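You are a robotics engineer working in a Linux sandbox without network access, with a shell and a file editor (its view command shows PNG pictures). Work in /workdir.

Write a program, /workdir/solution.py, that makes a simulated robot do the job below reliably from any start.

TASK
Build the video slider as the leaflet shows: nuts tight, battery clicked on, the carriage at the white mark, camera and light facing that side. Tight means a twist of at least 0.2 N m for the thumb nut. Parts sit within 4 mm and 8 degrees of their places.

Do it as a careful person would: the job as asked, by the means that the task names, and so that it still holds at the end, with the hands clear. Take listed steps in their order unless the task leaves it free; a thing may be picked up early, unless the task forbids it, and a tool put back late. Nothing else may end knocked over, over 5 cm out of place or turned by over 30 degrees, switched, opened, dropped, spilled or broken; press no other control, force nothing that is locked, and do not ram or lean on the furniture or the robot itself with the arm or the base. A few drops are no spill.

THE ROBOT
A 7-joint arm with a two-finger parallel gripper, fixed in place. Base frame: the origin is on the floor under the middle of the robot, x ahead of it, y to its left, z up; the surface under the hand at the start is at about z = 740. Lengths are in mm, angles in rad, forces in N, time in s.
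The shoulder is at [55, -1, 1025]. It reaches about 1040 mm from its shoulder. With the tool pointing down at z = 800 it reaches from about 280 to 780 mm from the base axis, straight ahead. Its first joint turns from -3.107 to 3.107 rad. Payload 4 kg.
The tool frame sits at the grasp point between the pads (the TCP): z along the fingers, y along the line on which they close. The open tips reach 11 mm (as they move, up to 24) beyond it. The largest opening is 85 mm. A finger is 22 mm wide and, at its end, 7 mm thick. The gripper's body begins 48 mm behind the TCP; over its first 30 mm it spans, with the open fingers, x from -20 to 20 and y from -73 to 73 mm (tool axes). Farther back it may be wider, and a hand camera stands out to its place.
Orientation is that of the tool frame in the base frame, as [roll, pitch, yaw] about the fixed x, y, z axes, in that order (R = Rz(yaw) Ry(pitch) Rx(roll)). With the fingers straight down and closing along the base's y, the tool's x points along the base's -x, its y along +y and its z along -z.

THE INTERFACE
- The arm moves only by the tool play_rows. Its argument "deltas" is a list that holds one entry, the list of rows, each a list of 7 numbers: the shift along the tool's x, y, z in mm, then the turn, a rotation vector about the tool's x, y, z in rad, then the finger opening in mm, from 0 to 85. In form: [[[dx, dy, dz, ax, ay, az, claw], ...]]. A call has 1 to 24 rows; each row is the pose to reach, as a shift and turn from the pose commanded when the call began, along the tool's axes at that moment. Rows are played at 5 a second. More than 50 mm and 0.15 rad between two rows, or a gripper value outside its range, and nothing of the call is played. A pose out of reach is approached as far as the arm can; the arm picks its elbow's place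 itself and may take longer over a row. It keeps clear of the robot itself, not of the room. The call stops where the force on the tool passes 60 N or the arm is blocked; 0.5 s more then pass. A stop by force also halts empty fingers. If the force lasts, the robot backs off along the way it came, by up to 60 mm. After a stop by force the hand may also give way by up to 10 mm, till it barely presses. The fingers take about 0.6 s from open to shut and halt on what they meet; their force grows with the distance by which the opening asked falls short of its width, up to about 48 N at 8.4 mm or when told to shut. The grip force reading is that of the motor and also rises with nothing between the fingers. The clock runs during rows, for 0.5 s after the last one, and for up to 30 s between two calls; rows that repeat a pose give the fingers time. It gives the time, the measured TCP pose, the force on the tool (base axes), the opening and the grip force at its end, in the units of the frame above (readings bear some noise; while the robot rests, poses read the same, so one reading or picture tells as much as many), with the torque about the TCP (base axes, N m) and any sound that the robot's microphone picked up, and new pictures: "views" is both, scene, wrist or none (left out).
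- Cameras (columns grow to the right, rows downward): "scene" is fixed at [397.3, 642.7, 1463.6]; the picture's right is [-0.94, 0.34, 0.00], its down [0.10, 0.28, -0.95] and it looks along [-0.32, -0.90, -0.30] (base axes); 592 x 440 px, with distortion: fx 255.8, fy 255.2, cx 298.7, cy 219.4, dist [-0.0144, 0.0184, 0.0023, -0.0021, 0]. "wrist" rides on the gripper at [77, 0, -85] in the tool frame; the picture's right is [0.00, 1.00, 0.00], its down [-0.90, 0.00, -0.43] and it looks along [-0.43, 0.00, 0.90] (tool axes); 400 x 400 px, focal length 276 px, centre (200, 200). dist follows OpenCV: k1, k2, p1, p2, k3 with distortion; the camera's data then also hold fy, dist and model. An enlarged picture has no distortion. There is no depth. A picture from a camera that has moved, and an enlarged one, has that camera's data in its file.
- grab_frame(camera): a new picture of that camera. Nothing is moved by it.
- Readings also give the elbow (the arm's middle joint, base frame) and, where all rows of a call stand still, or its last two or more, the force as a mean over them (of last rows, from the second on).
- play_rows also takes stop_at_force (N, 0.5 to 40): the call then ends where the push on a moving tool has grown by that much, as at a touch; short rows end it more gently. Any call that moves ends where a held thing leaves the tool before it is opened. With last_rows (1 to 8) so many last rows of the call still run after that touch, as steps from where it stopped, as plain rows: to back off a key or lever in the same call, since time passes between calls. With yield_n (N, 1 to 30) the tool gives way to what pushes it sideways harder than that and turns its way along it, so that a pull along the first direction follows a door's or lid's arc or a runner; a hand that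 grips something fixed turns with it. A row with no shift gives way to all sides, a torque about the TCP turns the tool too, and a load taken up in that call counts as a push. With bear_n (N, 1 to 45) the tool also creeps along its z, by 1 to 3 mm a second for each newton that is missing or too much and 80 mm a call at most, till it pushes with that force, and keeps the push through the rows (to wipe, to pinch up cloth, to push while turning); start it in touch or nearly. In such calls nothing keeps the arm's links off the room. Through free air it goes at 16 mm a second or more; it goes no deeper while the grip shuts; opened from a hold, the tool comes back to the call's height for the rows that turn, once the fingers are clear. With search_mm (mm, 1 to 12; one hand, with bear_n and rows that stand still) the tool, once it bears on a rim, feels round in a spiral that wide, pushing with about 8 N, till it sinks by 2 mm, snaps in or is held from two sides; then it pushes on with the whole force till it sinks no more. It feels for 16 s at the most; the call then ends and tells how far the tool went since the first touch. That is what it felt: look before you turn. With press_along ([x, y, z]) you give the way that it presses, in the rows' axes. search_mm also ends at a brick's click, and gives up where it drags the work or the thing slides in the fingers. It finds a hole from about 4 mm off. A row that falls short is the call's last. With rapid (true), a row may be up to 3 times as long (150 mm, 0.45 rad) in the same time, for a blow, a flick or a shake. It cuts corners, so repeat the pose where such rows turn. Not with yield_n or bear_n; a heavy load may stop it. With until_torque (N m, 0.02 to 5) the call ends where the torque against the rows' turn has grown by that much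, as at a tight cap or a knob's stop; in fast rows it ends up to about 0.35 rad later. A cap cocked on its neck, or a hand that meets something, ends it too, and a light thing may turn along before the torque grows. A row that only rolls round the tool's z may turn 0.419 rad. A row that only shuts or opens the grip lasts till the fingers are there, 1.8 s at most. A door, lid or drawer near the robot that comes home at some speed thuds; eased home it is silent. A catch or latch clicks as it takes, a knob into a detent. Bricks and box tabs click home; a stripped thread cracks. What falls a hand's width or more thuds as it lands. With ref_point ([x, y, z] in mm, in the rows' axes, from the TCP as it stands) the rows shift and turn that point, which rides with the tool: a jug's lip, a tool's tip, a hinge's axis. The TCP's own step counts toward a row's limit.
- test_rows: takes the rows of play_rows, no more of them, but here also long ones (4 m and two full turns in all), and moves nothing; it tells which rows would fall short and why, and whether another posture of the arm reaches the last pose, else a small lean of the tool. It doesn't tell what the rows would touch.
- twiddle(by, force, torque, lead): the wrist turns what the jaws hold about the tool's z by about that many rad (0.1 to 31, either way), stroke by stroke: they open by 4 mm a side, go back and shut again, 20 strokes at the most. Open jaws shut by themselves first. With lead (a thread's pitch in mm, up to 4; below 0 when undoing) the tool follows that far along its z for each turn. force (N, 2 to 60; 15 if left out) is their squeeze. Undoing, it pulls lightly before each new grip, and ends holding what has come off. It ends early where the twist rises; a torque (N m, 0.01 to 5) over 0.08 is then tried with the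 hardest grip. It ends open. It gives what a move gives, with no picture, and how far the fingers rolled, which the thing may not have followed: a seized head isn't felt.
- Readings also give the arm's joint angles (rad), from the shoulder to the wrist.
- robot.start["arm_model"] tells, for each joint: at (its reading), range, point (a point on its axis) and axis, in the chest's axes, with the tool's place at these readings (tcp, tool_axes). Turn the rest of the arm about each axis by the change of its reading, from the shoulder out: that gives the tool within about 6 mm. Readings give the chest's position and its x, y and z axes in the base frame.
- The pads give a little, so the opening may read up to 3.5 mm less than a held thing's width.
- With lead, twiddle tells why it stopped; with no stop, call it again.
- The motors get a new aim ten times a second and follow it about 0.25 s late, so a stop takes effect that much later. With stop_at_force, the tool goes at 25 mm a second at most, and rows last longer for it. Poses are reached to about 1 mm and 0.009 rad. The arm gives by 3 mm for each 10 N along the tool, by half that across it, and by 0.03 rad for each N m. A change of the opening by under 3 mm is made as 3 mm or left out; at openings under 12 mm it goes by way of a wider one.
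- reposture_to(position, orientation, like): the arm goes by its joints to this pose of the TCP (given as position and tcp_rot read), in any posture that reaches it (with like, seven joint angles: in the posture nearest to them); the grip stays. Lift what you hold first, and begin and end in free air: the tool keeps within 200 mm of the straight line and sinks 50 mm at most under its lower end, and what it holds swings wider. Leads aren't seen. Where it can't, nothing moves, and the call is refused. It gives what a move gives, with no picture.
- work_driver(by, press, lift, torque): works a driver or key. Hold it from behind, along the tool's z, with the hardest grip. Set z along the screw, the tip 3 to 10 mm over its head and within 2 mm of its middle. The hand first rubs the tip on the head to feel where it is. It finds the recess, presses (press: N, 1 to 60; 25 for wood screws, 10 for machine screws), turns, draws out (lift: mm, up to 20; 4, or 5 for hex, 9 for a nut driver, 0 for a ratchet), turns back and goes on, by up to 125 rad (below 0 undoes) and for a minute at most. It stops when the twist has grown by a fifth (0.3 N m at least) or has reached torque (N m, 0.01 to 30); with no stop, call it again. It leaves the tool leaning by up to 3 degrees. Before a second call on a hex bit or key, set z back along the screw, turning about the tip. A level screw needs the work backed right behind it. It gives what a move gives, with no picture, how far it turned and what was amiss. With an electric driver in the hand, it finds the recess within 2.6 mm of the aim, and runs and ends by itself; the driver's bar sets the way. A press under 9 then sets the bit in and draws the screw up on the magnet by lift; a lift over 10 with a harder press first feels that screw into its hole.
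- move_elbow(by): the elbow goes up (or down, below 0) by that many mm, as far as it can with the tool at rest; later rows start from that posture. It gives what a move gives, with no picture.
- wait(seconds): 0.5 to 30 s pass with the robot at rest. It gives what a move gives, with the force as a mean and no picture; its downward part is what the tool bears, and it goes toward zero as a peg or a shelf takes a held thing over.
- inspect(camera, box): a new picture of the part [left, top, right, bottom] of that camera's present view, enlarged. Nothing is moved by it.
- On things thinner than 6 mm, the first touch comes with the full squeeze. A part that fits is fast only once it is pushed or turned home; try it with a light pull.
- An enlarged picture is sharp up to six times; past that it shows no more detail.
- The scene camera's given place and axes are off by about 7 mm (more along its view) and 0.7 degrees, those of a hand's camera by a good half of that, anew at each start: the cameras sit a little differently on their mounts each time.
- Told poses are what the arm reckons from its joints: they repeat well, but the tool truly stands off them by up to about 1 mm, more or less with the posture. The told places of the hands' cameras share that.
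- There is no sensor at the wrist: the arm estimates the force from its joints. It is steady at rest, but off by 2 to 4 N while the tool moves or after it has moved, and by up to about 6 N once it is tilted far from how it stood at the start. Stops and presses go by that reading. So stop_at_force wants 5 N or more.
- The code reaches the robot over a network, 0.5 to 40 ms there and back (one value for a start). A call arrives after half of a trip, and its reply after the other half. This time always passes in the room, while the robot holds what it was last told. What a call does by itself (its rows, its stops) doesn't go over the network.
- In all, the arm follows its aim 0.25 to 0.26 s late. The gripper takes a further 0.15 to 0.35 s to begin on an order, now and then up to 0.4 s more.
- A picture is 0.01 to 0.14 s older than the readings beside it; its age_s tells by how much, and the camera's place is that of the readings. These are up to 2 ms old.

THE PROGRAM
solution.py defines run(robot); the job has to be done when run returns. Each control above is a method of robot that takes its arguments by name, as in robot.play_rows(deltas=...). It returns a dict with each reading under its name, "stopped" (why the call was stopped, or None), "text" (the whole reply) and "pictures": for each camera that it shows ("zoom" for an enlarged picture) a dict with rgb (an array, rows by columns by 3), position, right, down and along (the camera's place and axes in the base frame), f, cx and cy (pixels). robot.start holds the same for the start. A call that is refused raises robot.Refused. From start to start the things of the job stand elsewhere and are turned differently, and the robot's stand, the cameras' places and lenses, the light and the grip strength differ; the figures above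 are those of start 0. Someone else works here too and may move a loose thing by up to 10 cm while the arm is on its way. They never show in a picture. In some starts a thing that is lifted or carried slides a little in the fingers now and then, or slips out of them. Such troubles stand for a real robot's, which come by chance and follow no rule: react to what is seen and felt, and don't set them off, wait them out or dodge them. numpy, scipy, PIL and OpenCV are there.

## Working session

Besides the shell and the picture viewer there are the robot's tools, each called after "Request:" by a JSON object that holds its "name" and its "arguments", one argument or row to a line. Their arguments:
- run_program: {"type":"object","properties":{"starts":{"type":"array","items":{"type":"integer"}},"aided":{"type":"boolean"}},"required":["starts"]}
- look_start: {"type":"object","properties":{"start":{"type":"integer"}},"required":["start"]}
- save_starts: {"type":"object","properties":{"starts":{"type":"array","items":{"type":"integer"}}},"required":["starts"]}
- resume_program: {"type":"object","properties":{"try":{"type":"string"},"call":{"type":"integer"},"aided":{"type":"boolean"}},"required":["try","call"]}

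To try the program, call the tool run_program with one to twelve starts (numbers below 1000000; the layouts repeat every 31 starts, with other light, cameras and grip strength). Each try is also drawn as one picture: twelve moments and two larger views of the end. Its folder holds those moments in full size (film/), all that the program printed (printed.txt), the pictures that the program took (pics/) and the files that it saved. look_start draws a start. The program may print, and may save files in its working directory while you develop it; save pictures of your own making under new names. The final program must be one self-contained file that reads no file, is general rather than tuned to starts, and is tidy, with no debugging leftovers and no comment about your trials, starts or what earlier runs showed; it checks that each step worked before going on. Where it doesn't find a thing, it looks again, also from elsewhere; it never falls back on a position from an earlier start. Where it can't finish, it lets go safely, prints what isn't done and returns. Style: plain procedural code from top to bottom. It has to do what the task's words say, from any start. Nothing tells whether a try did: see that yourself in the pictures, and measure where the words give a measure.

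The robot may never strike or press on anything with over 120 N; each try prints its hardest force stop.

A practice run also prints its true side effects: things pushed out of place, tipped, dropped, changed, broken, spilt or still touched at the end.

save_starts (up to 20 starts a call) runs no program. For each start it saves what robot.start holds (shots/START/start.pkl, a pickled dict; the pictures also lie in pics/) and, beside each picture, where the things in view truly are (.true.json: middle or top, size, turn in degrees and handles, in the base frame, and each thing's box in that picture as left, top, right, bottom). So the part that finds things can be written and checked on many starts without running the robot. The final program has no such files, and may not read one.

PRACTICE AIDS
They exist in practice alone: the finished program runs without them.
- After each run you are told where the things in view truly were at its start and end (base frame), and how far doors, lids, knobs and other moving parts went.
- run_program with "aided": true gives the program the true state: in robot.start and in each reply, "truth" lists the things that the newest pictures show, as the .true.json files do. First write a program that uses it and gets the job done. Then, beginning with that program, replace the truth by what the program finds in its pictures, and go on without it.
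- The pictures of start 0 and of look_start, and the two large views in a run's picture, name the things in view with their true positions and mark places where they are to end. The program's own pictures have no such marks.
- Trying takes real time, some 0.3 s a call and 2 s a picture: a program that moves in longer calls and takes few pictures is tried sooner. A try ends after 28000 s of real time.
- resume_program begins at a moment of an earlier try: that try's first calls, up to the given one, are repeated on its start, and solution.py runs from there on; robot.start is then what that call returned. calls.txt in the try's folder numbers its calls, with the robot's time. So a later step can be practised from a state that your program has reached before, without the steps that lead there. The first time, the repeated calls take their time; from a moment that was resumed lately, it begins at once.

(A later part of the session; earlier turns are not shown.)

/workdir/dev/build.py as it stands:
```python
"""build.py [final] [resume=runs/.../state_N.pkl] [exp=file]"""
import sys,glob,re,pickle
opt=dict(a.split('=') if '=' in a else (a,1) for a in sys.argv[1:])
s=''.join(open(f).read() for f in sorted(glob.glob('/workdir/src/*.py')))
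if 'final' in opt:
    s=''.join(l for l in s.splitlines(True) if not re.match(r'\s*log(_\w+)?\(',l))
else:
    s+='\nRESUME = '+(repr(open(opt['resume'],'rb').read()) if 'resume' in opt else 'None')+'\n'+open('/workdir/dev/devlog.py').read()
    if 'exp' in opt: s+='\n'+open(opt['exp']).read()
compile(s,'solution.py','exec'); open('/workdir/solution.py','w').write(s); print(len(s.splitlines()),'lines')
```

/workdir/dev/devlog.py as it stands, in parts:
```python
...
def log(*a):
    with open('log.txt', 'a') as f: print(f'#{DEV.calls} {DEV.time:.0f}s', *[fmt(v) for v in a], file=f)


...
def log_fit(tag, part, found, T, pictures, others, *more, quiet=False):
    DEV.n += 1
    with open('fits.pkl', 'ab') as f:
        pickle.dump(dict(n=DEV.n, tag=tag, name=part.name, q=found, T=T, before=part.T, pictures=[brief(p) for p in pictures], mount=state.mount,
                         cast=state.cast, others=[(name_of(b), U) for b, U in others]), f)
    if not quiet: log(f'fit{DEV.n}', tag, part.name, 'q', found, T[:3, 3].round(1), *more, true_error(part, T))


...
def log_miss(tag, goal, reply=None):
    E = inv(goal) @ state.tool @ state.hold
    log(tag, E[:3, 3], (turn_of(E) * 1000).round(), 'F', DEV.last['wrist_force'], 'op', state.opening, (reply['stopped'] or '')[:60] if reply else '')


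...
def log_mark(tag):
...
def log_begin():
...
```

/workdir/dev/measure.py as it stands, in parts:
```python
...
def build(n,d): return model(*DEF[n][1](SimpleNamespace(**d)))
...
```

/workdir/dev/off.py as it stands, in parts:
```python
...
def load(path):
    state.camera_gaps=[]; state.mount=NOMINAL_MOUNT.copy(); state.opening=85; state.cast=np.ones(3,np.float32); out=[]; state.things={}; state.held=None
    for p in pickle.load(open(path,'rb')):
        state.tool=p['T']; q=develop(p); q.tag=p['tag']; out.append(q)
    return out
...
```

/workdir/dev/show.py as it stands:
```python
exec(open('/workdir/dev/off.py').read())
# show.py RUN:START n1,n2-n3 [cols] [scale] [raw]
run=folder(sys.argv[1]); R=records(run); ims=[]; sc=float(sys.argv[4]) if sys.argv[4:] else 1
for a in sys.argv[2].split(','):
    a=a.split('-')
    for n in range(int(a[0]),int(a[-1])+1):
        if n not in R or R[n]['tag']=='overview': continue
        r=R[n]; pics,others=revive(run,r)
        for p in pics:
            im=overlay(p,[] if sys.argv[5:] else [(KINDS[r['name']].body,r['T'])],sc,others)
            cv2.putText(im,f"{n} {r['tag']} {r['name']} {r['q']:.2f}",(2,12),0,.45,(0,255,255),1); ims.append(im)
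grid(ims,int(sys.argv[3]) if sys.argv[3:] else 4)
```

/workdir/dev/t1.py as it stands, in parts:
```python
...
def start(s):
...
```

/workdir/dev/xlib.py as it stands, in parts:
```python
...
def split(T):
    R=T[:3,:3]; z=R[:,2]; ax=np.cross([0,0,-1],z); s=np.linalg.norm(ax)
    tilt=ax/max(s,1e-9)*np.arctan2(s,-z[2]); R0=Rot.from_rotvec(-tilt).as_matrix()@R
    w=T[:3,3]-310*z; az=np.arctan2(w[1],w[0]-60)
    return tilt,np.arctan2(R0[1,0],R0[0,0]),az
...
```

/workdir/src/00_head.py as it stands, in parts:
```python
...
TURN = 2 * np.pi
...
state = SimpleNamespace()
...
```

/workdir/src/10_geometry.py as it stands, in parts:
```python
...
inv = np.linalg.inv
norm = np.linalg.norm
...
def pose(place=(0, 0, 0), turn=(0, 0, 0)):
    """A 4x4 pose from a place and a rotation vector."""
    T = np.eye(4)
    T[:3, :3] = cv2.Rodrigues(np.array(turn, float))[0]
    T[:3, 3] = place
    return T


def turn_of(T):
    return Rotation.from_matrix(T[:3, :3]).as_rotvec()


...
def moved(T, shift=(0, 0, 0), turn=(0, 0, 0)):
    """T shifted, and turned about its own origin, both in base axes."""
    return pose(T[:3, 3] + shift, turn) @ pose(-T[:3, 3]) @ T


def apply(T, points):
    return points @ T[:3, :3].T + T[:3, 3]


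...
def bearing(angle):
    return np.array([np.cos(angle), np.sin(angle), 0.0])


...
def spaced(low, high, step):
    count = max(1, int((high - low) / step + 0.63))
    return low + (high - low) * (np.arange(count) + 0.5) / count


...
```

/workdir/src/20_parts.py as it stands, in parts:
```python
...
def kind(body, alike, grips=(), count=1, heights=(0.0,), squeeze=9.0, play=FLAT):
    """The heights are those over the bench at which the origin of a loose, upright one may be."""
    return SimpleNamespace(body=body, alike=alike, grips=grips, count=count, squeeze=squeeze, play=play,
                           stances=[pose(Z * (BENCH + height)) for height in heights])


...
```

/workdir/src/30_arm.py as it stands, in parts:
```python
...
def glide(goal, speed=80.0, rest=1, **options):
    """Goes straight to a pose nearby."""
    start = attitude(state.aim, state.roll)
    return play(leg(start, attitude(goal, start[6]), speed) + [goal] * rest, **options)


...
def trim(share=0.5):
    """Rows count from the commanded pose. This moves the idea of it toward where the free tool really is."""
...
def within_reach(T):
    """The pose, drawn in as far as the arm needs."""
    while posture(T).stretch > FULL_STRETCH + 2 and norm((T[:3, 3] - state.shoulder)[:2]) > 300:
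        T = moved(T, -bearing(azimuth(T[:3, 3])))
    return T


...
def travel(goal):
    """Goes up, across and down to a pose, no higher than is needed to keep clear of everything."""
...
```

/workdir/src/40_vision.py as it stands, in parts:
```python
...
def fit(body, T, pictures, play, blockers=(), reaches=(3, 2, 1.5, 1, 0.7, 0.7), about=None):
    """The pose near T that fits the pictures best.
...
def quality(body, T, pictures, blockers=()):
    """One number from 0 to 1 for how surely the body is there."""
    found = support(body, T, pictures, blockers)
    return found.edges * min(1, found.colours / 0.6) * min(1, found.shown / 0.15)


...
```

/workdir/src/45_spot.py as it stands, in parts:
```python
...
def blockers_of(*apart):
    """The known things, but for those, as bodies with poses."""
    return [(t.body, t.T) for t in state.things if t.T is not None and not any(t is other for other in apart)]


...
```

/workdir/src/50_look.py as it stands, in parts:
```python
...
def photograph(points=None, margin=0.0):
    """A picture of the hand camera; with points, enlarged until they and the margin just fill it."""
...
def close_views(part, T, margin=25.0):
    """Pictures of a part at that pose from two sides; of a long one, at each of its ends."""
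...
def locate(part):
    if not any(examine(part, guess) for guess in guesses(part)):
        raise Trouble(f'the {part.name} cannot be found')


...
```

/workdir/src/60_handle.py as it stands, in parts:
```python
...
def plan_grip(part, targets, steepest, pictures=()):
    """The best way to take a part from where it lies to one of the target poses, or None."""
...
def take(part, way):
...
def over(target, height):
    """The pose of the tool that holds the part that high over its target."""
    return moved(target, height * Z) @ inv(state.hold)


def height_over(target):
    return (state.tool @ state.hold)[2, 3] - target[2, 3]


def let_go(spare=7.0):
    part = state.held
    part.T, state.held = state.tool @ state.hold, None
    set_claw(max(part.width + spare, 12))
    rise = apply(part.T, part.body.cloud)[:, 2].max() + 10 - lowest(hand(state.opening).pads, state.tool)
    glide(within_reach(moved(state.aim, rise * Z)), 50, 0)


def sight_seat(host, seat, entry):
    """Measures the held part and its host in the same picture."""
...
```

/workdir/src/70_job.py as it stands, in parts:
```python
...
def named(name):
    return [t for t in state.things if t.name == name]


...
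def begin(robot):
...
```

```bash
cd /workdir && cut -c1-200 runs/013_start0/log.txt | cut -d' ' -f3-
```

```text
joints (-0.93 0.97 0.51 0.82 -0.58 1.54 -1.61)
fit1 nut nut q 0.92 [370.1 -529.6 788.7] [159.01 0.71 50.02] 
joints (-0.92 0.92 0.48 0.92 -0.55 1.46 -1.45)
joints (-1.22 0.97 -0.38 1.12 0.35 1.11 2.39)
free 0 0.26 -0.09
free 1 0.15 -0.12
free 2 0.08 -0.15
free 3 0.11 0.08
turn 0 0.36 0.25 25.60 (-0.20 -3.40 -2.20)
turn 1 0.38 0.15 25.60 (-1.50 -0.50 2.50)
turn 2 0.46 0.18 26.00 (-0.10 -1.90 0.00)
turn 3 0.55 0.35 26.00 (2.80 -4.60 -0.50)
turn 4 0.62 0.48 26.00 (1.20 -2.60 1.90)
turn 5 0.26 0.18 26.80 (-0.80 -2.20 1.30)
turn 6 0.15 0.05 26.40 (0.20 -0.30 -0.10)
turn 7 0.49 0.38 26.00 (-0.40 -1.50 1.70)
turn 8 0.48 0.28 26.80 (-1.10 0.00 0.60)
turn 9 0.45 0.15 26.80 (1.00 -2.60 1.10)
turn 10 0.37 0.28 25.60 (2.30 -3.10 1.50)
turn 11 0.36 0.21 26.80 (-0.60 -3.10 1.40)
turn 12 0.39 0.21 26.80 (1.00 -0.40 0.10)
turn 13 -0.03 0.05 26.00 (0.40 -2.40 -1.90)
turn 14 0.49 0.38 26.40 (0.60 -1.90 0.30)
turn 15 0.31 0.11 26.80 (-1.20 -2.50 0.40)
turn 16 0.03 -0.02 26.00 (0.50 -0.90 0.80)
turn 17 0.61 0.41 26.40 (1.50 -2.40 -0.70)
turn 18 0.31 0.21 26.80 (0.50 -3.90 0.60)
turn 19 0.13 0.01 26.40 (0.30 2.00 0.60)
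free 0 0.12 1.51
free 1 0.09 4.85
free 2 0.09 8.25
free 3 0.10 11.58
turn 0 -0.04 18.11 26.00 (-2.00 -1.90 1.20)
turn 1 0.08 24.78 26.00 (-1.50 -2.10 1.00)
turn 2 0.10 31.48 26.00 (-1.60 -2.10 0.60)
turn 3 0.03 38.15 26.00 (-2.20 -2.00 1.00)
turn 4 0.02 44.81 26.00 (-2.10 -2.00 0.80)
turn 5 0.01 51.48 26.00 (-2.20 -2.10 0.90)
turn 6 0.02 58.15 26.00 (-2.20 -2.20 0.90)
turn 7 0.02 64.81 26.00 (-2.20 -2.20 0.80)
turn 8 0.00 71.48 26.00 (-2.20 -2.10 0.90)
turn 9 -0.01 78.15 26.00 (-2.30 -2.10 1.00)
turn 10 0.01 84.81 26.00 (-2.20 -2.20 0.80)
turn 11 0.02 91.48 26.00 (-2.10 -2.20 0.80)
turn 12 0.03 98.15 26.00 (-2.20 -2.20 0.90)
turn 13 0.03 -104.62 26.00 (-2.00 -2.30 1.00)
turn 14 0.00 -97.96 26.00 (-2.10 -2.20 0.70)
turn 15 0.01 -91.29 26.00 (-2.10 -2.40 0.70)
turn 16 0.02 -84.62 26.00 (-2.20 -2.20 0.60)
turn 17 0.06 -77.96 26.00 (-2.00 -2.30 0.70)
turn 18 0.01 -71.29 26.00 (-2.30 -2.30 0.70)
turn 19 0.02 -64.62 26.00 (-2.30 -2.30 0.60)
```

```bash
cd /workdir
python3 - <<'E'
import json,glob,numpy as np
for s in range(20):
    th={}
    for f in glob.glob(f'/workdir/shots/{s}/pics/*.true.json')+glob.glob(f'/workdir/shots/{s}/*.true.json'):
        d=json.load(open(f)); d=d if isinstance(d,list) else d.get('things',d)
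        for t in d: th[(t['name'],tuple(t.get('centre') or t.get('middle')))]=t
    import pickle; st=pickle.load(open(f'/workdir/shots/{s}/start.pkl','rb'))
    sh=np.array(st['chest position'][:2])+[60,0]
    b=[t for (n,c),t in th.items() if n=='slider base']
    if not b: print(s,'no base'); continue
    b=b[0]; a=np.radians(b['yaw']); c=np.array(b['centre'][:2])
    print(s,[round(np.linalg.norm(c+k*159*np.array([np.cos(a),np.sin(a)])-sh)) for k in (1,0,-1)], b['centre'][2], sorted([(round(np.linalg.norm(np.array(c[:2])-sh)),n.split()[-1]) for (n,c) in th],reverse=True)[:5])
E
```

```text
0 [613, 599, 626] 770.0 [(832, 'windscreen'), (724, 'riser'), (723, 'drive'), (708, 'microphone'), (701, 'camera')]
1 [601, 569, 581] 770.0 [(751, 'level'), (727, 'microphone'), (676, 'windscreen'), (645, 'clamp'), (583, 'camera')]
2 [641, 607, 615] 770.0 [(741, 'windscreen'), (734, 'microphone'), (732, 'clamp'), (706, 'camera'), (655, 'drive')]
3 [569, 550, 576] 770.0 [(716, 'windscreen'), (702, 'clamp'), (663, 'drive'), (644, 'microphone'), (602, 'camera')]
4 [718, 691, 699] 770.0 [(837, 'windscreen'), (777, 'microphone'), (734, 'camera'), (727, 'drive'), (703, 'clamp')]
5 [689, 654, 657] 770.0 [(798, 'clamp'), (766, 'windscreen'), (752, 'drive'), (742, 'camera'), (736, 'microphone')]
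6 [637, 583, 569] 770.0 [(791, 'level'), (758, 'microphone'), (737, 'windscreen'), (664, 'camera'), (622, 'drive')]
7 [676, 653, 668] 770.0 [(893, 'microphone'), (825, 'riser'), (763, 'drive'), (695, 'camera'), (683, 'level')]
8 [691, 656, 659] 770.0 [(877, 'riser'), (841, 'windscreen'), (739, 'camera'), (726, 'rod'), (656, 'base')]
9 [627, 620, 652] 770.0 [(880, 'riser'), (745, 'windscreen'), (733, 'microphone'), (711, 'level'), (667, 'camera')]
10 [630, 596, 604] 770.0 [(786, 'drive'), (725, 'windscreen'), (686, 'camera'), (636, 'light'), (624, 'clamp')]
11 [634, 613, 633] 770.0 [(829, 'windscreen'), (783, 'drive'), (730, 'level'), (689, 'camera'), (613, 'base')]
12 [558, 559, 603] 770.0 [(806, 'clamp'), (716, 'windscreen'), (713, 'riser'), (692, 'drive'), (644, 'microphone')]
13 [598, 593, 629] 770.0 [(853, 'riser'), (750, 'level'), (672, 'camera'), (628, 'microphone'), (593, 'base')]
14 [625, 598, 614] 770.0 [(770, 'microphone'), (726, 'saddle'), (697, 'level'), (694, 'camera'), (689, 'windscreen')]
15 [662, 615, 607] 770.0 [(787, 'drive'), (775, 'microphone'), (735, 'riser'), (704, 'camera'), (629, 'post')]
16 [669, 665, 698] 770.0 [(843, 'microphone'), (753, 'camera'), (721, 'riser'), (665, 'base'), (655, 'clamp')]
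17 [615, 603, 632] 770.0 [(803, 'windscreen'), (718, 'clamp'), (713, 'microphone'), (708, 'riser'), (607, 'drive')]
18 [642, 571, 540] 770.0 [(805, 'microphone'), (717, 'windscreen'), (692, 'riser'), (672, 'camera'), (643, 'level')]
19 [603, 599, 636] 770.0 [(822, 'windscreen'), (715, 'riser'), (695, 'camera'), (688, 'microphone'), (677, 'drive')]
```

```bash
cd /workdir && cat > dev/e3.py <<'E'
def experiment(robot):
    begin(robot); log_begin()
    plan = [('carriage','carriage','base',(0,0,39.5)), ('level','level','carriage',(-48,0,25.4)), ('riser','riser','carriage',(0,0,25.4)), ('drive','drive','carriage',(46,0,25.4)),
            ('left post','post','carriage',(-80,0,25.4)), ('right post','post','carriage',(80,0,25.4)),
            ('camera','camera','riser',(0,0,32)), ('light','light','right post',(0,0,70)), ('microphone','microphone','left post',(0,0,70)),
            ('battery','battery','camera',(0,0,47.5)), ('filter','filter','light',(0,-15.2,43.8)), ('windscreen','windscreen','microphone',(0,0,60))]
    for title, name, hostname, mouth in plan:
        if title in state.built: continue
        log_mark(title)
        host = state.built[hostname]
        part = next(t for t in named(name) if t.host is None)
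        locate(part)
        guess = dict(carriage=6, level=6, riser=6, drive=14, post=15, camera=8, light=15, microphone=15, battery=4, filter=38, windscreen=30)[name]
        nominal = pose(np.array(mouth) - guess*Z)
        way = plan_grip(part, [host.T @ nominal @ S for S in part.kind.alike], 0.6)
        seat = inv(host.T) @ way.target
        take(part, way)
        travel(within_reach(over(host.T @ seat, guess + 18)))
        sight_seat(host, nominal, guess)
        goal = host.T @ seat
        for offset in [0 * X] + [radius * bearing(angle) for radius, count in ((0.8, 6), (1.6, 12)) for angle in spaced(0, TURN, TURN / count)]:
            g = moved(goal, offset)
            glide(over(g, guess + 2.5), 50, 2); trim(); log_miss('above', g)
            r = glide(over(g, -15), 30, stop_at_force=7); log_miss('landed', g, r)
            if height_over(goal) < guess - (1.5 if name != 'battery' else -1): break
            glide(moved(state.aim, 4 * Z), 30, 0)
        r = glide(moved(state.aim, -(height_over(goal) + 15)*Z), 20, stop_at_force=12); log_miss('pushed', g, r)
        log('DEPTH', title, guess - height_over(goal))
        photograph(apply(state.tool @ state.hold, part.body.cloud), 15)
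        let_go()
        part.T = part.T @ inv(seat) @ nominal
        part.host, part.seat = host, nominal
        pics = close_views(part, part.T)
        H = fit(host.body, host.T, pics, (1.5,1.5,.5,.01,.01,.02), blockers_of(host))
        T = fit(part.body, part.T, pics, (3,3,3,.05,.05,.05), blockers_of(part))
        log_fit('hostfit', host, quality(host.body, H, pics, blockers_of(host)), H, pics, blockers_of(host), (inv(host.T)@H)[:3,3])
        log_fit('seated', part, quality(part.body, T, pics, blockers_of(part)), T, pics, blockers_of(part), (inv(H)@T)[:3,3], turn_of(inv(H)@T)*1000)
        part.T = T
    log_mark('end')
E
python3 dev/build.py resume=runs/011_start0/state_240.pkl exp=dev/e3.py
```

```text
1617 lines
```

Request:
{"name": "resume_program", "arguments": {
  "try": "011_start0",
  "call": 240,
  "aided": true
}}

```text
start 0: the program ran to its end; ended at 650 s after 26 calls; force stops 0; side effects: none; picture: runs/014_start0/film.png
truly, at the start (base frame, mm): slider base middle [486.0, -421.0, 770.0], turned -137.0 degrees; rod saddle middle [578.0, -96.0, 750.0], turned -48.0 degrees; slider rod middle [291.0, -274.0, 759.0], turned -135.0 degrees; rod clamp middle [513.0, -232.0, 748.0], turned -38.0 degrees; rod saddle middle [488.0, -115.0, 750.0], turned 146.0 degrees; slider rod middle [324.0, -308.0, 759.0], turned -135.0 degrees; rod clamp middle [621.0, -131.0, 748.0], turned 147.0 degrees; carriage middle [415.0, -349.0, 753.0], turned -140.0 degrees; bubble level middle [598.0, -416.0, 748.0], turned 23.0 degrees; camera riser middle [719.0, -299.0, 756.0], turned -44.0 degrees; mini camera middle [294.0, -661.0, 764.0], turned -38.0 degrees; accessory post middle [150.0, -516.0, 780.0], turned -115.0 degrees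; accessory post middle [123.0, -575.0, 780.0], turned -115.0 degrees; memory drive middle [402.0, -637.0, 766.0], turned 178.0 degrees; microphone middle [558.0, -503.0, 770.0], turned 178.0 degrees; windscreen middle [377.0, -769.0, 761.0], turned -9.0 degrees
truly, at the end (base frame, mm): slider base middle [486.0, -421.0, 770.0], turned -137.0 degrees; rod saddle middle [602.0, -313.0, 762.0], turned -137.0 degrees; slider rod middle [498.0, -435.0, 772.0], turned -137.0 degrees; rod clamp middle [371.0, -530.0, 780.0], turned -137.0 degrees; rod saddle middle [370.0, -530.0, 762.0], turned -137.0 degrees; slider rod middle [474.0, -408.0, 772.0], turned -137.0 degrees; rod clamp middle [602.0, -312.0, 781.0], turned -137.0 degrees; carriage middle [487.0, -420.0, 787.0], turned -137.0 degrees; bubble level middle [598.0, -416.0, 748.0], turned 23.0 degrees; camera riser middle [719.0, -299.0, 756.0], turned -44.0 degrees; mini camera middle [294.0, -661.0, 764.0], turned -38.0 degrees; accessory post middle [150.0, -516.0, 780.0], turned -115.0 degrees; accessory post middle [123.0, -575.0, 780.0], turned -115.0 degrees; memory drive middle [402.0, -637.0, 766.0], turned 178.0 degrees; microphone middle [558.0, -503.0, 770.0], turned 178.0 degrees; windscreen middle [377.0, -769.0, 761.0], turned -9.0 degrees
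CRASH lution.py", line 1574, in run
    (experiment if 'experiment' in globals() else plain_run)(robot)
    ~~~~~~~~~~~~~~~~~~~~~~~~~~~~~~~~~~~~~~~~~~~~~~~~~~~~~~~~^^^^^^^
  File "solution.py", line 1588, in experiment
    host = state.built[hostname]
           ~~~~~~~~~~~^^^^^^^^^^
KeyError: 'carriage'
```

```bash
cd /workdir && grep -v "refit\| grip \|above" runs/014_start0/log.txt | cut -d' ' -f3- | sed 's/stopped in row.*/STOP/' | cut -c1-170
```

```text
===== carriage real 0 cpu 0
fit1 examine carriage q 0.92 [415.3 -348.6 739.8] (0.92) [0.29 0.43 -0.54]
plan carriage cost 0.01 width 58.80 spare 15 tcp [-0 0 24.96] tilt 0.00 0.01 roll 1.47 1.54 stretch 500 605
fit3 hold 0.89 [-0.21 0 -0.26] [-0 5 -2] | loose 0.90 [-0.25 0.01 -0.32] [-1 7 -2]
fit4 hold 0.92 [-0.02 -0.02 0.03] [-0 -0 -0] | loose 0.92 [0.09 -0.07 -0.13] [-0 3 -2]
fit5 host base q 0.00 [485.6 -420 739.2] 0.00 [0 0 0] [-0.49 0.92 -0.58]
landed [-0.35 0.85 0.77] [1 4 -2] F (1.30 -3.10 -1.70) op 59.10 STOP
pushed [-0.13 0.65 0.77] [1 4 -2] F (1.70 -3.60 -1.60) op 59.10 STOP
DEPTH carriage 5.24
fit6 hostfit base q 0.98 [485.8 -420.8 739] [0.4 0.7 -0.14] [-0.24 0.16 -0.73]
fit7 seated carriage q 0.90 [486.6 -420.4 773.8] [-0.9 0.11 34.74] [4.68 3.5 0.87] [-0.43 -0.5 -0.53]
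===== level real 42 cpu 2
CRASH Traceback (most recent call last):
File "solution.py", line 1574, in run
  (experiment if 'experiment' in globals() else plain_run)(robot)
  ~~~~~~~~~~~~~~~~~~~~~~~~~~~~~~~~~~~~~~~~~~~~~~~~~~~~~~~~^^^^^^^
File "solution.py", line 1588, in experiment
  host = state.built[hostname]
         ~~~~~~~~~~~^^^^^^^^^^
```

```bash
cd /workdir && sed -i 's/        part.T = T$/        part.T = T; state.built[title] = part/' dev/e3.py && python3 dev/build.py resume=runs/011_start0/state_240.pkl exp=dev/e3.py
```

```text
1617 lines
```

Request:
{"name": "resume_program", "arguments": {
  "try": "011_start0",
  "call": 240,
  "aided": true
}}

```text
start 0: the program ran to its end; ended at 1183 s after 305 calls; force stops 0; side effects: none; picture: runs/015_start0/film.png
truly, at the start (base frame, mm): slider base middle [486.0, -421.0, 770.0], turned -137.0 degrees; rod saddle middle [578.0, -96.0, 750.0], turned -48.0 degrees; slider rod middle [291.0, -274.0, 759.0], turned -135.0 degrees; rod clamp middle [513.0, -232.0, 748.0], turned -38.0 degrees; rod saddle middle [488.0, -115.0, 750.0], turned 146.0 degrees; slider rod middle [324.0, -308.0, 759.0], turned -135.0 degrees; rod clamp middle [621.0, -131.0, 748.0], turned 147.0 degrees; carriage middle [415.0, -349.0, 753.0], turned -140.0 degrees; bubble level middle [598.0, -416.0, 748.0], turned 23.0 degrees; camera riser middle [719.0, -299.0, 756.0], turned -44.0 degrees; mini camera middle [294.0, -661.0, 764.0], turned -38.0 degrees; accessory post middle [150.0, -516.0, 780.0], turned -115.0 degrees; accessory post middle [123.0, -575.0, 780.0], turned -115.0 degrees; memory drive middle [402.0, -637.0, 766.0], turned 178.0 degrees; microphone middle [558.0, -503.0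, 770.0], turned 178.0 degrees; windscreen middle [377.0, -769.0, 761.0], turned -9.0 degrees
truly, at the end (base frame, mm): slider base middle [486.0, -421.0, 770.0], turned -137.0 degrees; rod saddle middle [602.0, -313.0, 762.0], turned -137.0 degrees; slider rod middle [498.0, -435.0, 772.0], turned -137.0 degrees; rod clamp middle [371.0, -530.0, 780.0], turned -137.0 degrees; rod saddle middle [370.0, -530.0, 762.0], turned -137.0 degrees; slider rod middle [474.0, -409.0, 772.0], turned -137.0 degrees; rod clamp middle [602.0, -313.0, 781.0], turned -137.0 degrees; carriage middle [487.0, -421.0, 787.0], turned -137.0 degrees; bubble level middle [522.0, -389.0, 803.0], turned -89.0 degrees; camera riser middle [487.0, -421.0, 808.0], turned -137.0 degrees; mini camera middle [483.0, -417.0, 840.0], turned -137.0 degrees; accessory post middle [545.0, -366.0, 819.0], turned -47.0 degrees; memory drive middle [454.0, -453.0, 810.0], turned 43.0 degrees; microphone middle [545.0, -366.0, 868.0], turned 133.0 degrees; windscreen middle [546.0, -367.0, 889.0], turned 25.0 degrees; cube light middle [426.0, -473.0, 860.0], turned -137.0 degrees
```

```bash
cd /workdir && grep -v "refit\| grip \|above" runs/015_start0/log.txt | cut -d' ' -f3- | sed 's/stopped in row.*/STOP/' | cut -c1-170 | tail -n +12
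```

```text
===== level real 33 cpu 3
fit8 examine level q 0.99 [598 -415.5 740.9] (0.99) [-0.03 0.53 1]
plan level cost 0.33 width 20 spare 15 tcp [-0 0 32.83] tilt 0.00 0.01 roll -0.30 -2.20 stretch 682 612
fit10 hold 0.99 [0.05 -0.02 0.27] [-0 -2 -0] | loose 0.99 [-0.94 0 1.61] [-1 -9 -0]
fit11 hold 0.94 [-0.06 -0.01 0.1] [-0 -1 -0] | loose 0.92 [-1.12 0.01 1.57] [0 3 0]
fit12 host carriage q 0.93 [487.2 -420 773.7] 0.42 [0.22 0.34 0.1] [0.1 -0.07 -0.59]
landed [0.09 -0.75 2.02] [1 0 -0] F (1.10 -2.40 0.40) op 20.00 STOP
pushed [0.16 -0.87 2.02] [1 0 -0] F (1.30 -2.50 1.90) op 20.00 STOP
DEPTH level 3.98
fit13 hostfit carriage q 0.97 [487.3 -420.1 773.7] [-0.04 0.11 0.01] [0.2 -0.09 -0.58]
fit14 seated level q 1.00 [522 -387.6 795] [-47.59 0.27 21] [-10.74 -8.27 0.3] [0.01 0.34 0]
===== riser real 71 cpu 7
fit15 examine riser q 0.89 [718.7 -298.4 739.2] (0.89) [-0.28 0.6 -0.77]
plan riser cost 0.54 width 36 spare 15 tcp [5.09 0 35] tilt 0.26 0.26 roll -0.48 -1.88 stretch 645 616
fit17 hold 0.98 [0.12 -0.03 -0.03] [-0 3 -0] | loose 0.96 [0.36 -0.03 -0.12] [-0 -12 -1]
fit18 hold 0.90 [0.07 -0.03 -0.16] [1 3 0] | loose 0.95 [0.29 -0.07 -0.45] [2 3 1]
fit19 host carriage q 0.85 [487.1 -420.1 773.6] 0.30 [-0.07 -0.04 -0.09] [0.03 -0.11 -0.68]
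landed [-0.19 -0.11 -1.45] [1 -3 -3] F (-1.20 -3.20 0.30) op 36.00 STOP
pushed [-0.22 -0.17 -1.52] [1 4 -4] F (-1.90 -3.20 0.70) op 36.00 STOP
DEPTH riser 7.52
fit20 hostfit carriage q 1.00 [487.2 -420.1 773.3] [0 0.08 -0.31] [0.14 -0.09 -1]
fit21 seated riser q 0.99 [486.8 -420.4 791.3] [0.44 0.05 18] [-2.2 -1.4 -5.25] [-0.18 0.63 -0.7]
===== drive real 103 cpu 9
fit22 examine drive q 0.93 [402.5 -636.9 739.7] (0.93) [0.48 0.12 -0.3]
plan drive cost 0.26 width 30 spare 15 tcp [3.43 0 50.78] tilt 0.26 0.26 roll 1.23 -1.81 stretch 686 611
fit24 hold 0.96 [-0.07 0.07 -0.04] [-1 2 -0] | loose 0.96 [-0.41 0.1 0.35] [-2 5 0]
fit25 hold 0.99 [0.03 -0.14 0.04] [1 -0 1] | loose 0.99 [0.04 -0.19 0.05] [1 -0 1]
fit26 host carriage q 0.93 [487.5 -419.9 773.5] 0.34 [0.35 0.22 -0.18] [0.4 0.1 -0.84]
landed [-0.51 0.1 -1.34] [-3 7 -2] F (-1.60 -1.20 1.90) op 30.00 STOP
pushed [-0.36 -0.18 -1.35] [-3 7 -2] F (-1.00 -1.10 0.80) op 30.00 STOP
DEPTH drive 15.35
fit27 hostfit carriage q 1.00 [487 -420.4 773] [0.77 0.04 -0.42] [0.01 0.68 -1.27]
fit28 seated drive q 0.98 [453.8 -451.6 783.4] [45.65 0.01 10.04] [2.3 14.9 -3.49] [0.54 0.35 -0.55]
===== left post real 138 cpu 11
fit29 examine post q 0.93 [151.3 -515.8 744.4] (0.93 0.92) [1.01 0.12 -0.55]
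plan post cost 0.00 width 12 spare 15 tcp [-0 0 68] tilt 0.01 0.01 roll 0.99 1.41 stretch 533 622
fit31 hold 1.00 [0 0.08 -0.05] [-1 1 0] | loose 0.97 [0.03 0.09 0.14] [-1 22 -0]
fit32 hold 0.81 [0.18 -0.02 0.09] [0 1 -0] | loose 0.97 [2.29 -0.09 -1.43] [0 -25 -0]
fit33 host carriage q 0.88 [486.7 -420.8 773.6] 0.29 [-0.78 -0.86 0.1] [-0.35 0.2 -0.73]
landed [-0.49 -0.21 1.14] [2 -2 4] F (1.20 -2.00 1.40) op 12.00 STOP
pushed [-0.5 0.21 1.14] [2 -2 4] F (0.60 -1.60 1.90) op 12.00 STOP
DEPTH left post 13.86
fit34 hostfit carriage q 0.92 [486.6 -420.6 773.5] [-0 -0.24 -0.07] [-0.54 0.4 -0.8]
fit35 seated post q 0.96 [545.7 -364.8 783.6] [-81.4 -0.1 9.49] [-10.91 16.6 2.63] [0.24 0.53 -0.45]
===== right post real 173 cpu 14
fit36 examine post q 0.94 [123.4 -574.9 744] (0.93 0.94) [0.01 0.05 -1.02]
plan post cost 0.00 width 12 spare 15 tcp [-0 0 68] tilt 0.01 0.01 roll 1.06 1.67 stretch 587 616
fit38 hold 0.97 [0.03 0.08 -0.03] [-1 2 0] | loose 0.97 [0.12 0.08 0.02] [-1 24 0]
fit39 hold 0.96 [-0.05 0 0.02] [0 -8 0] | loose 0.80 [2.07 -0.06 -3.07] [0 -21 -0]
fit40 host carriage q 0.94 [486.5 -420.9 773.4] 0.28 [-0.24 -0.14 -0.15] [-0.56 0.03 -0.92]
landed [0.34 0.15 -0.52] [2 -4 1] F (1.10 -2.40 1.30) op 12.00 STOP
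pushed [0.48 0.43 -0.52] [2 -4 1] F (2.20 -3.10 1.50) op 12.00 STOP
DEPTH right post 15.52
fit41 hostfit carriage q 0.92 [486.6 -420.8 773.3] [-0.13 -0.05 -0.08] [-0.37 0.22 -1]
fit42 seated post q 0.97 [430.4 -474.5 783.5] [77.76 0.41 9.83] [5.05 43.9 -10.26] [1.27 0.72 -0.49]
===== camera real 203 cpu 16
fit43 examine camera q 0.88 [297.8 -656.1 739.8] (0.88) [-0.11 -0.03 -0.42]
plan camera cost 0.68 width 58 spare 15 tcp [0 0 45.14] tilt 0.00 0.00 roll 2.13 -0.04 stretch 701 616
fit45 hold 0.63 [-0.14 -0.01 -0.04] [1 -2 -0] | loose 0.62 [-0.18 -0.01 0.01] [2 -3 -0]
fit46 hold 0.49 [-0.06 0.04 -0.08] [1 9 -0] | loose 0.49 [-0.11 0.05 -0.04] [2 13 -0]
fit47 host riser q 0.88 [486.5 -420.8 791.1] 0.18 [0.25 0.49 0.06] [-0.53 0.27 -0.88]
landed [0.08 0.4 0.69] [2 -3 1] F (0.00 -0.70 1.90) op 58.00 STOP
pushed [0.02 0.43 0.69] [4 -0 2] F (0.90 -0.40 1.50) op 58.00 STOP
DEPTH camera 7.31
fit48 hostfit riser q 0.00 [486.5 -420.8 791.1] [-0 0 0] [-0.53 0.27 -0.88]
fit49 seated camera q 0.95 [487 -421.3 815.7] [-0.02 0.83 24.56] [2.67 3.55 -0.22] [-0.4 0.41 -0.6]
===== light real 238 cpu 18
fit50 examine light q 0.96 [257 -563.3 740.2] (0.96) 
plan light cost 0.01 width 46 spare 15 tcp [0 0 35.36] tilt 0.00 0.04 roll -1.26 0.13 stretch 600 622
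fit52 hold 0.89 [-0.3 0 -0.03] [-1 -1 1] | loose 0.91 [-0.56 0.02 0.19] [-2 4 1]
fit53 hold 0.90 [-0.16 -0.02 -0.04] [-0 4 -0] | loose 0.90 [-0.23 -0.03 0.02] [-1 6 -0]
fit54 host post q 0.62 [429.9 -474.4 783.6] 0.53 [-0.51 0.13 0.01] [-0.25 0.84 -0.47]
landed [0.04 0.18 -0.76] [-2 4 -1] F (-0.30 -0.90 3.00) op 46.00 STOP
pushed [0.25 0.4 -0.95] [-2 4 -1] F (-1.20 -1.30 2.70) op 46.00 STOP
DEPTH light 15.96
fit55 hostfit post q 0.00 [429.9 -474.4 783.6] [0 0 0] [-0.25 0.84 -0.47]
fit56 seated light q 0.95 [428.5 -476.1 837.6] [0.09 0.55 54.05] [1.74 -37.45 1.2] 
===== microphone real 272 cpu 19
fit57 examine microphone q 0.80 [557.5 -502.8 740.3] (0.80) [-0.6 0.16 0.19]
plan microphone cost 0.23 width 16 spare 15 tcp [2.57 0 53.61] tilt 0.26 0.26 roll 0.97 -0.20 stretch 653 552
fit59 hold 0.76 [-0.13 -0.03 -0.01] [0 -3 0] | loose 0.79 [-1.23 -0.03 1.29] [-1 5 -0]
fit60 hold 0.81 [-0.06 0.02 -0.01] [-0 0 0] | loose 0.88 [-1.13 0.02 1.35] [-1 7 -0]
fit61 host post q 0.94 [545.3 -364.8 783.3] 0.32 [-0.17 0.2 0] [-0.12 0.55 -0.68]
landed [-0.68 0.48 -0.09] [-6 1 -2] F (0.10 -3.50 -0.50) op 16.00 STOP
pushed [-0.79 -0.3 -0.32] [-2 1 -1] F (0.90 -2.50 -0.10) op 16.00 STOP
DEPTH microphone 15.31
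fit62 hostfit post q 0.87 [545.7 -365 783.3] [-0.15 0.37 -0] [0.24 0.39 -0.68]
fit63 seated microphone q 0.90 [544.8 -366 837.6] [0.11 -0.1 54.33] [6.29 -21.37 5.01] [-0.24 0.03 -0.46]
===== battery real 307 cpu 21
fit64 examine battery q 0.93 [255.4 -457.4 740.3] (0.93) 
plan battery cost 0.00 width 26 spare 15 tcp [-0 0 27.52] tilt 0.00 0.01 roll -2.05 1.53 stretch 500 622
fit66 hold 1.00 [-0.48 -0.09 -0.06] [-0 4 -0] | loose 1.00 [-1.21 0.04 1.11] [-1 -29 1]
fit67 hold 0.97 [-0.02 0.12 0.06] [0 2 0] | loose 0.98 [1.06 0.36 -1.75] [0 60 1]
fit68 host camera q 0.95 [487.2 -421.6 815.8] 0.60 [0.11 -0.31 0.11] [-0.28 0.11 -0.49]
landed [-0.27 0.71 1.68] [1 -3 -4] F (-0.40 -4.60 2.00) op 26.00 STOP
pushed [-0.01 0.67 1.68] [-1 -2 5] F (0.50 -1.20 2.00) op 26.00 STOP
DEPTH battery 2.32
fit69 hostfit camera q 0.96 [487.6 -421.3 815.7] [-0.48 0.06 -0.07] [0.09 0.33 -0.55]
fit70 seated battery q 0.99 [486.7 -421.9 860.1] [0.87 0.05 44.34] [7.97 -31.5 0.48] 
===== filter real 347 cpu 22
fit71 examine filter q 0.90 [69.2 -549.8 748.8] (0.90) 
plan filter cost 0.31 width 3.20 spare 15 tcp [-0 0 65.87] tilt 0.03 0.01 roll -0.49 1.66 stretch 564 616
fit73 hold 0.93 [-0.05 0.05 -0.05] [-3 -0 0] | loose 0.94 [-0.61 0.04 -0.01] [-6 13 0]
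fit74 hold 0.95 [0.02 -0.1 -0] [2 0 -1] | loose 0.98 [0.41 -0.1 -0.67] [3 21 -1]
fit75 host light q 0.86 [428.5 -476.5 837.5] 0.90 [0.05 -0.49 -0.11] 
landed [0.26 0.91 37.67] [3 3 -3] F (1.40 -2.00 1.20) op 2.90 STOP
landed [0.46 -0.13 35.97] [-4 -2 -3] F (0.70 -0.80 1.40) op 2.90 STOP
pushed [0.19 0.92 2.27] [7 -2 -3] F (-1.80 -1.90 1.70) op 2.90 STOP
DEPTH filter 35.73
fit76 hostfit light q 0.94 [428.5 -476.2 837.5] [-0.26 -0.26 0.05] 
fit77 seated filter q 0.95 [418.2 -464.9 845.3] [-0.1 -15.27 7.88] [-11.12 4.41 -2.15] 
===== windscreen real 405 cpu 25
fit78 examine windscreen q 0.98 [376.8 -768.3 741.1] (0.98) [-0.21 0.77 1.44]
plan windscreen cost 0.85 width 32 spare 15 tcp [7.03 0 31.18] tilt 0.53 0.53 roll 0.10 0.34 stretch 669 468
fit80 hold 1.00 [-0.21 0.06 0] [0 -1 0] | loose 1.00 [-0.67 0.13 0.01] [1 -43 0]
fit81 hold 0.95 [0.04 0.04 0.04] [0 -1 0] | loose 0.97 [0.19 0.05 -0.12] [1 -4 0]
fit82 host microphone q 0.00 [544.8 -366 837.6] 0.00 [0 0 0] [-0.24 0.03 -0.46]
landed [-1.73 0.77 1.15] [1 10 3] F (0.70 -2.40 -0.30) op 32.00 STOP
pushed [-1.77 0.4 0.74] [-1 9 4] F (1.00 -1.60 0.30) op 32.00 STOP
DEPTH windscreen 29.26
fit83 hostfit microphone q 0.78 [545.3 -366.3 837.8] [-0.07 0.56 0.2] [0.19 -0.26 -0.25]
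fit84 seated windscreen q 0.95 [545.4 -366.6 869] [0.09 0.39 31.11] [-1.92 -2.57 9.37] [-0.6 0.46 1.32]
===== end real 446 cpu 27
```

```bash
cd /workdir
python3 dev/show.py 15 31,32,45,46,54,61,68,70,75,77,82,84 5 0.75; grep SOUND runs/015_start0/log.txt
```

```text
(no output)
```

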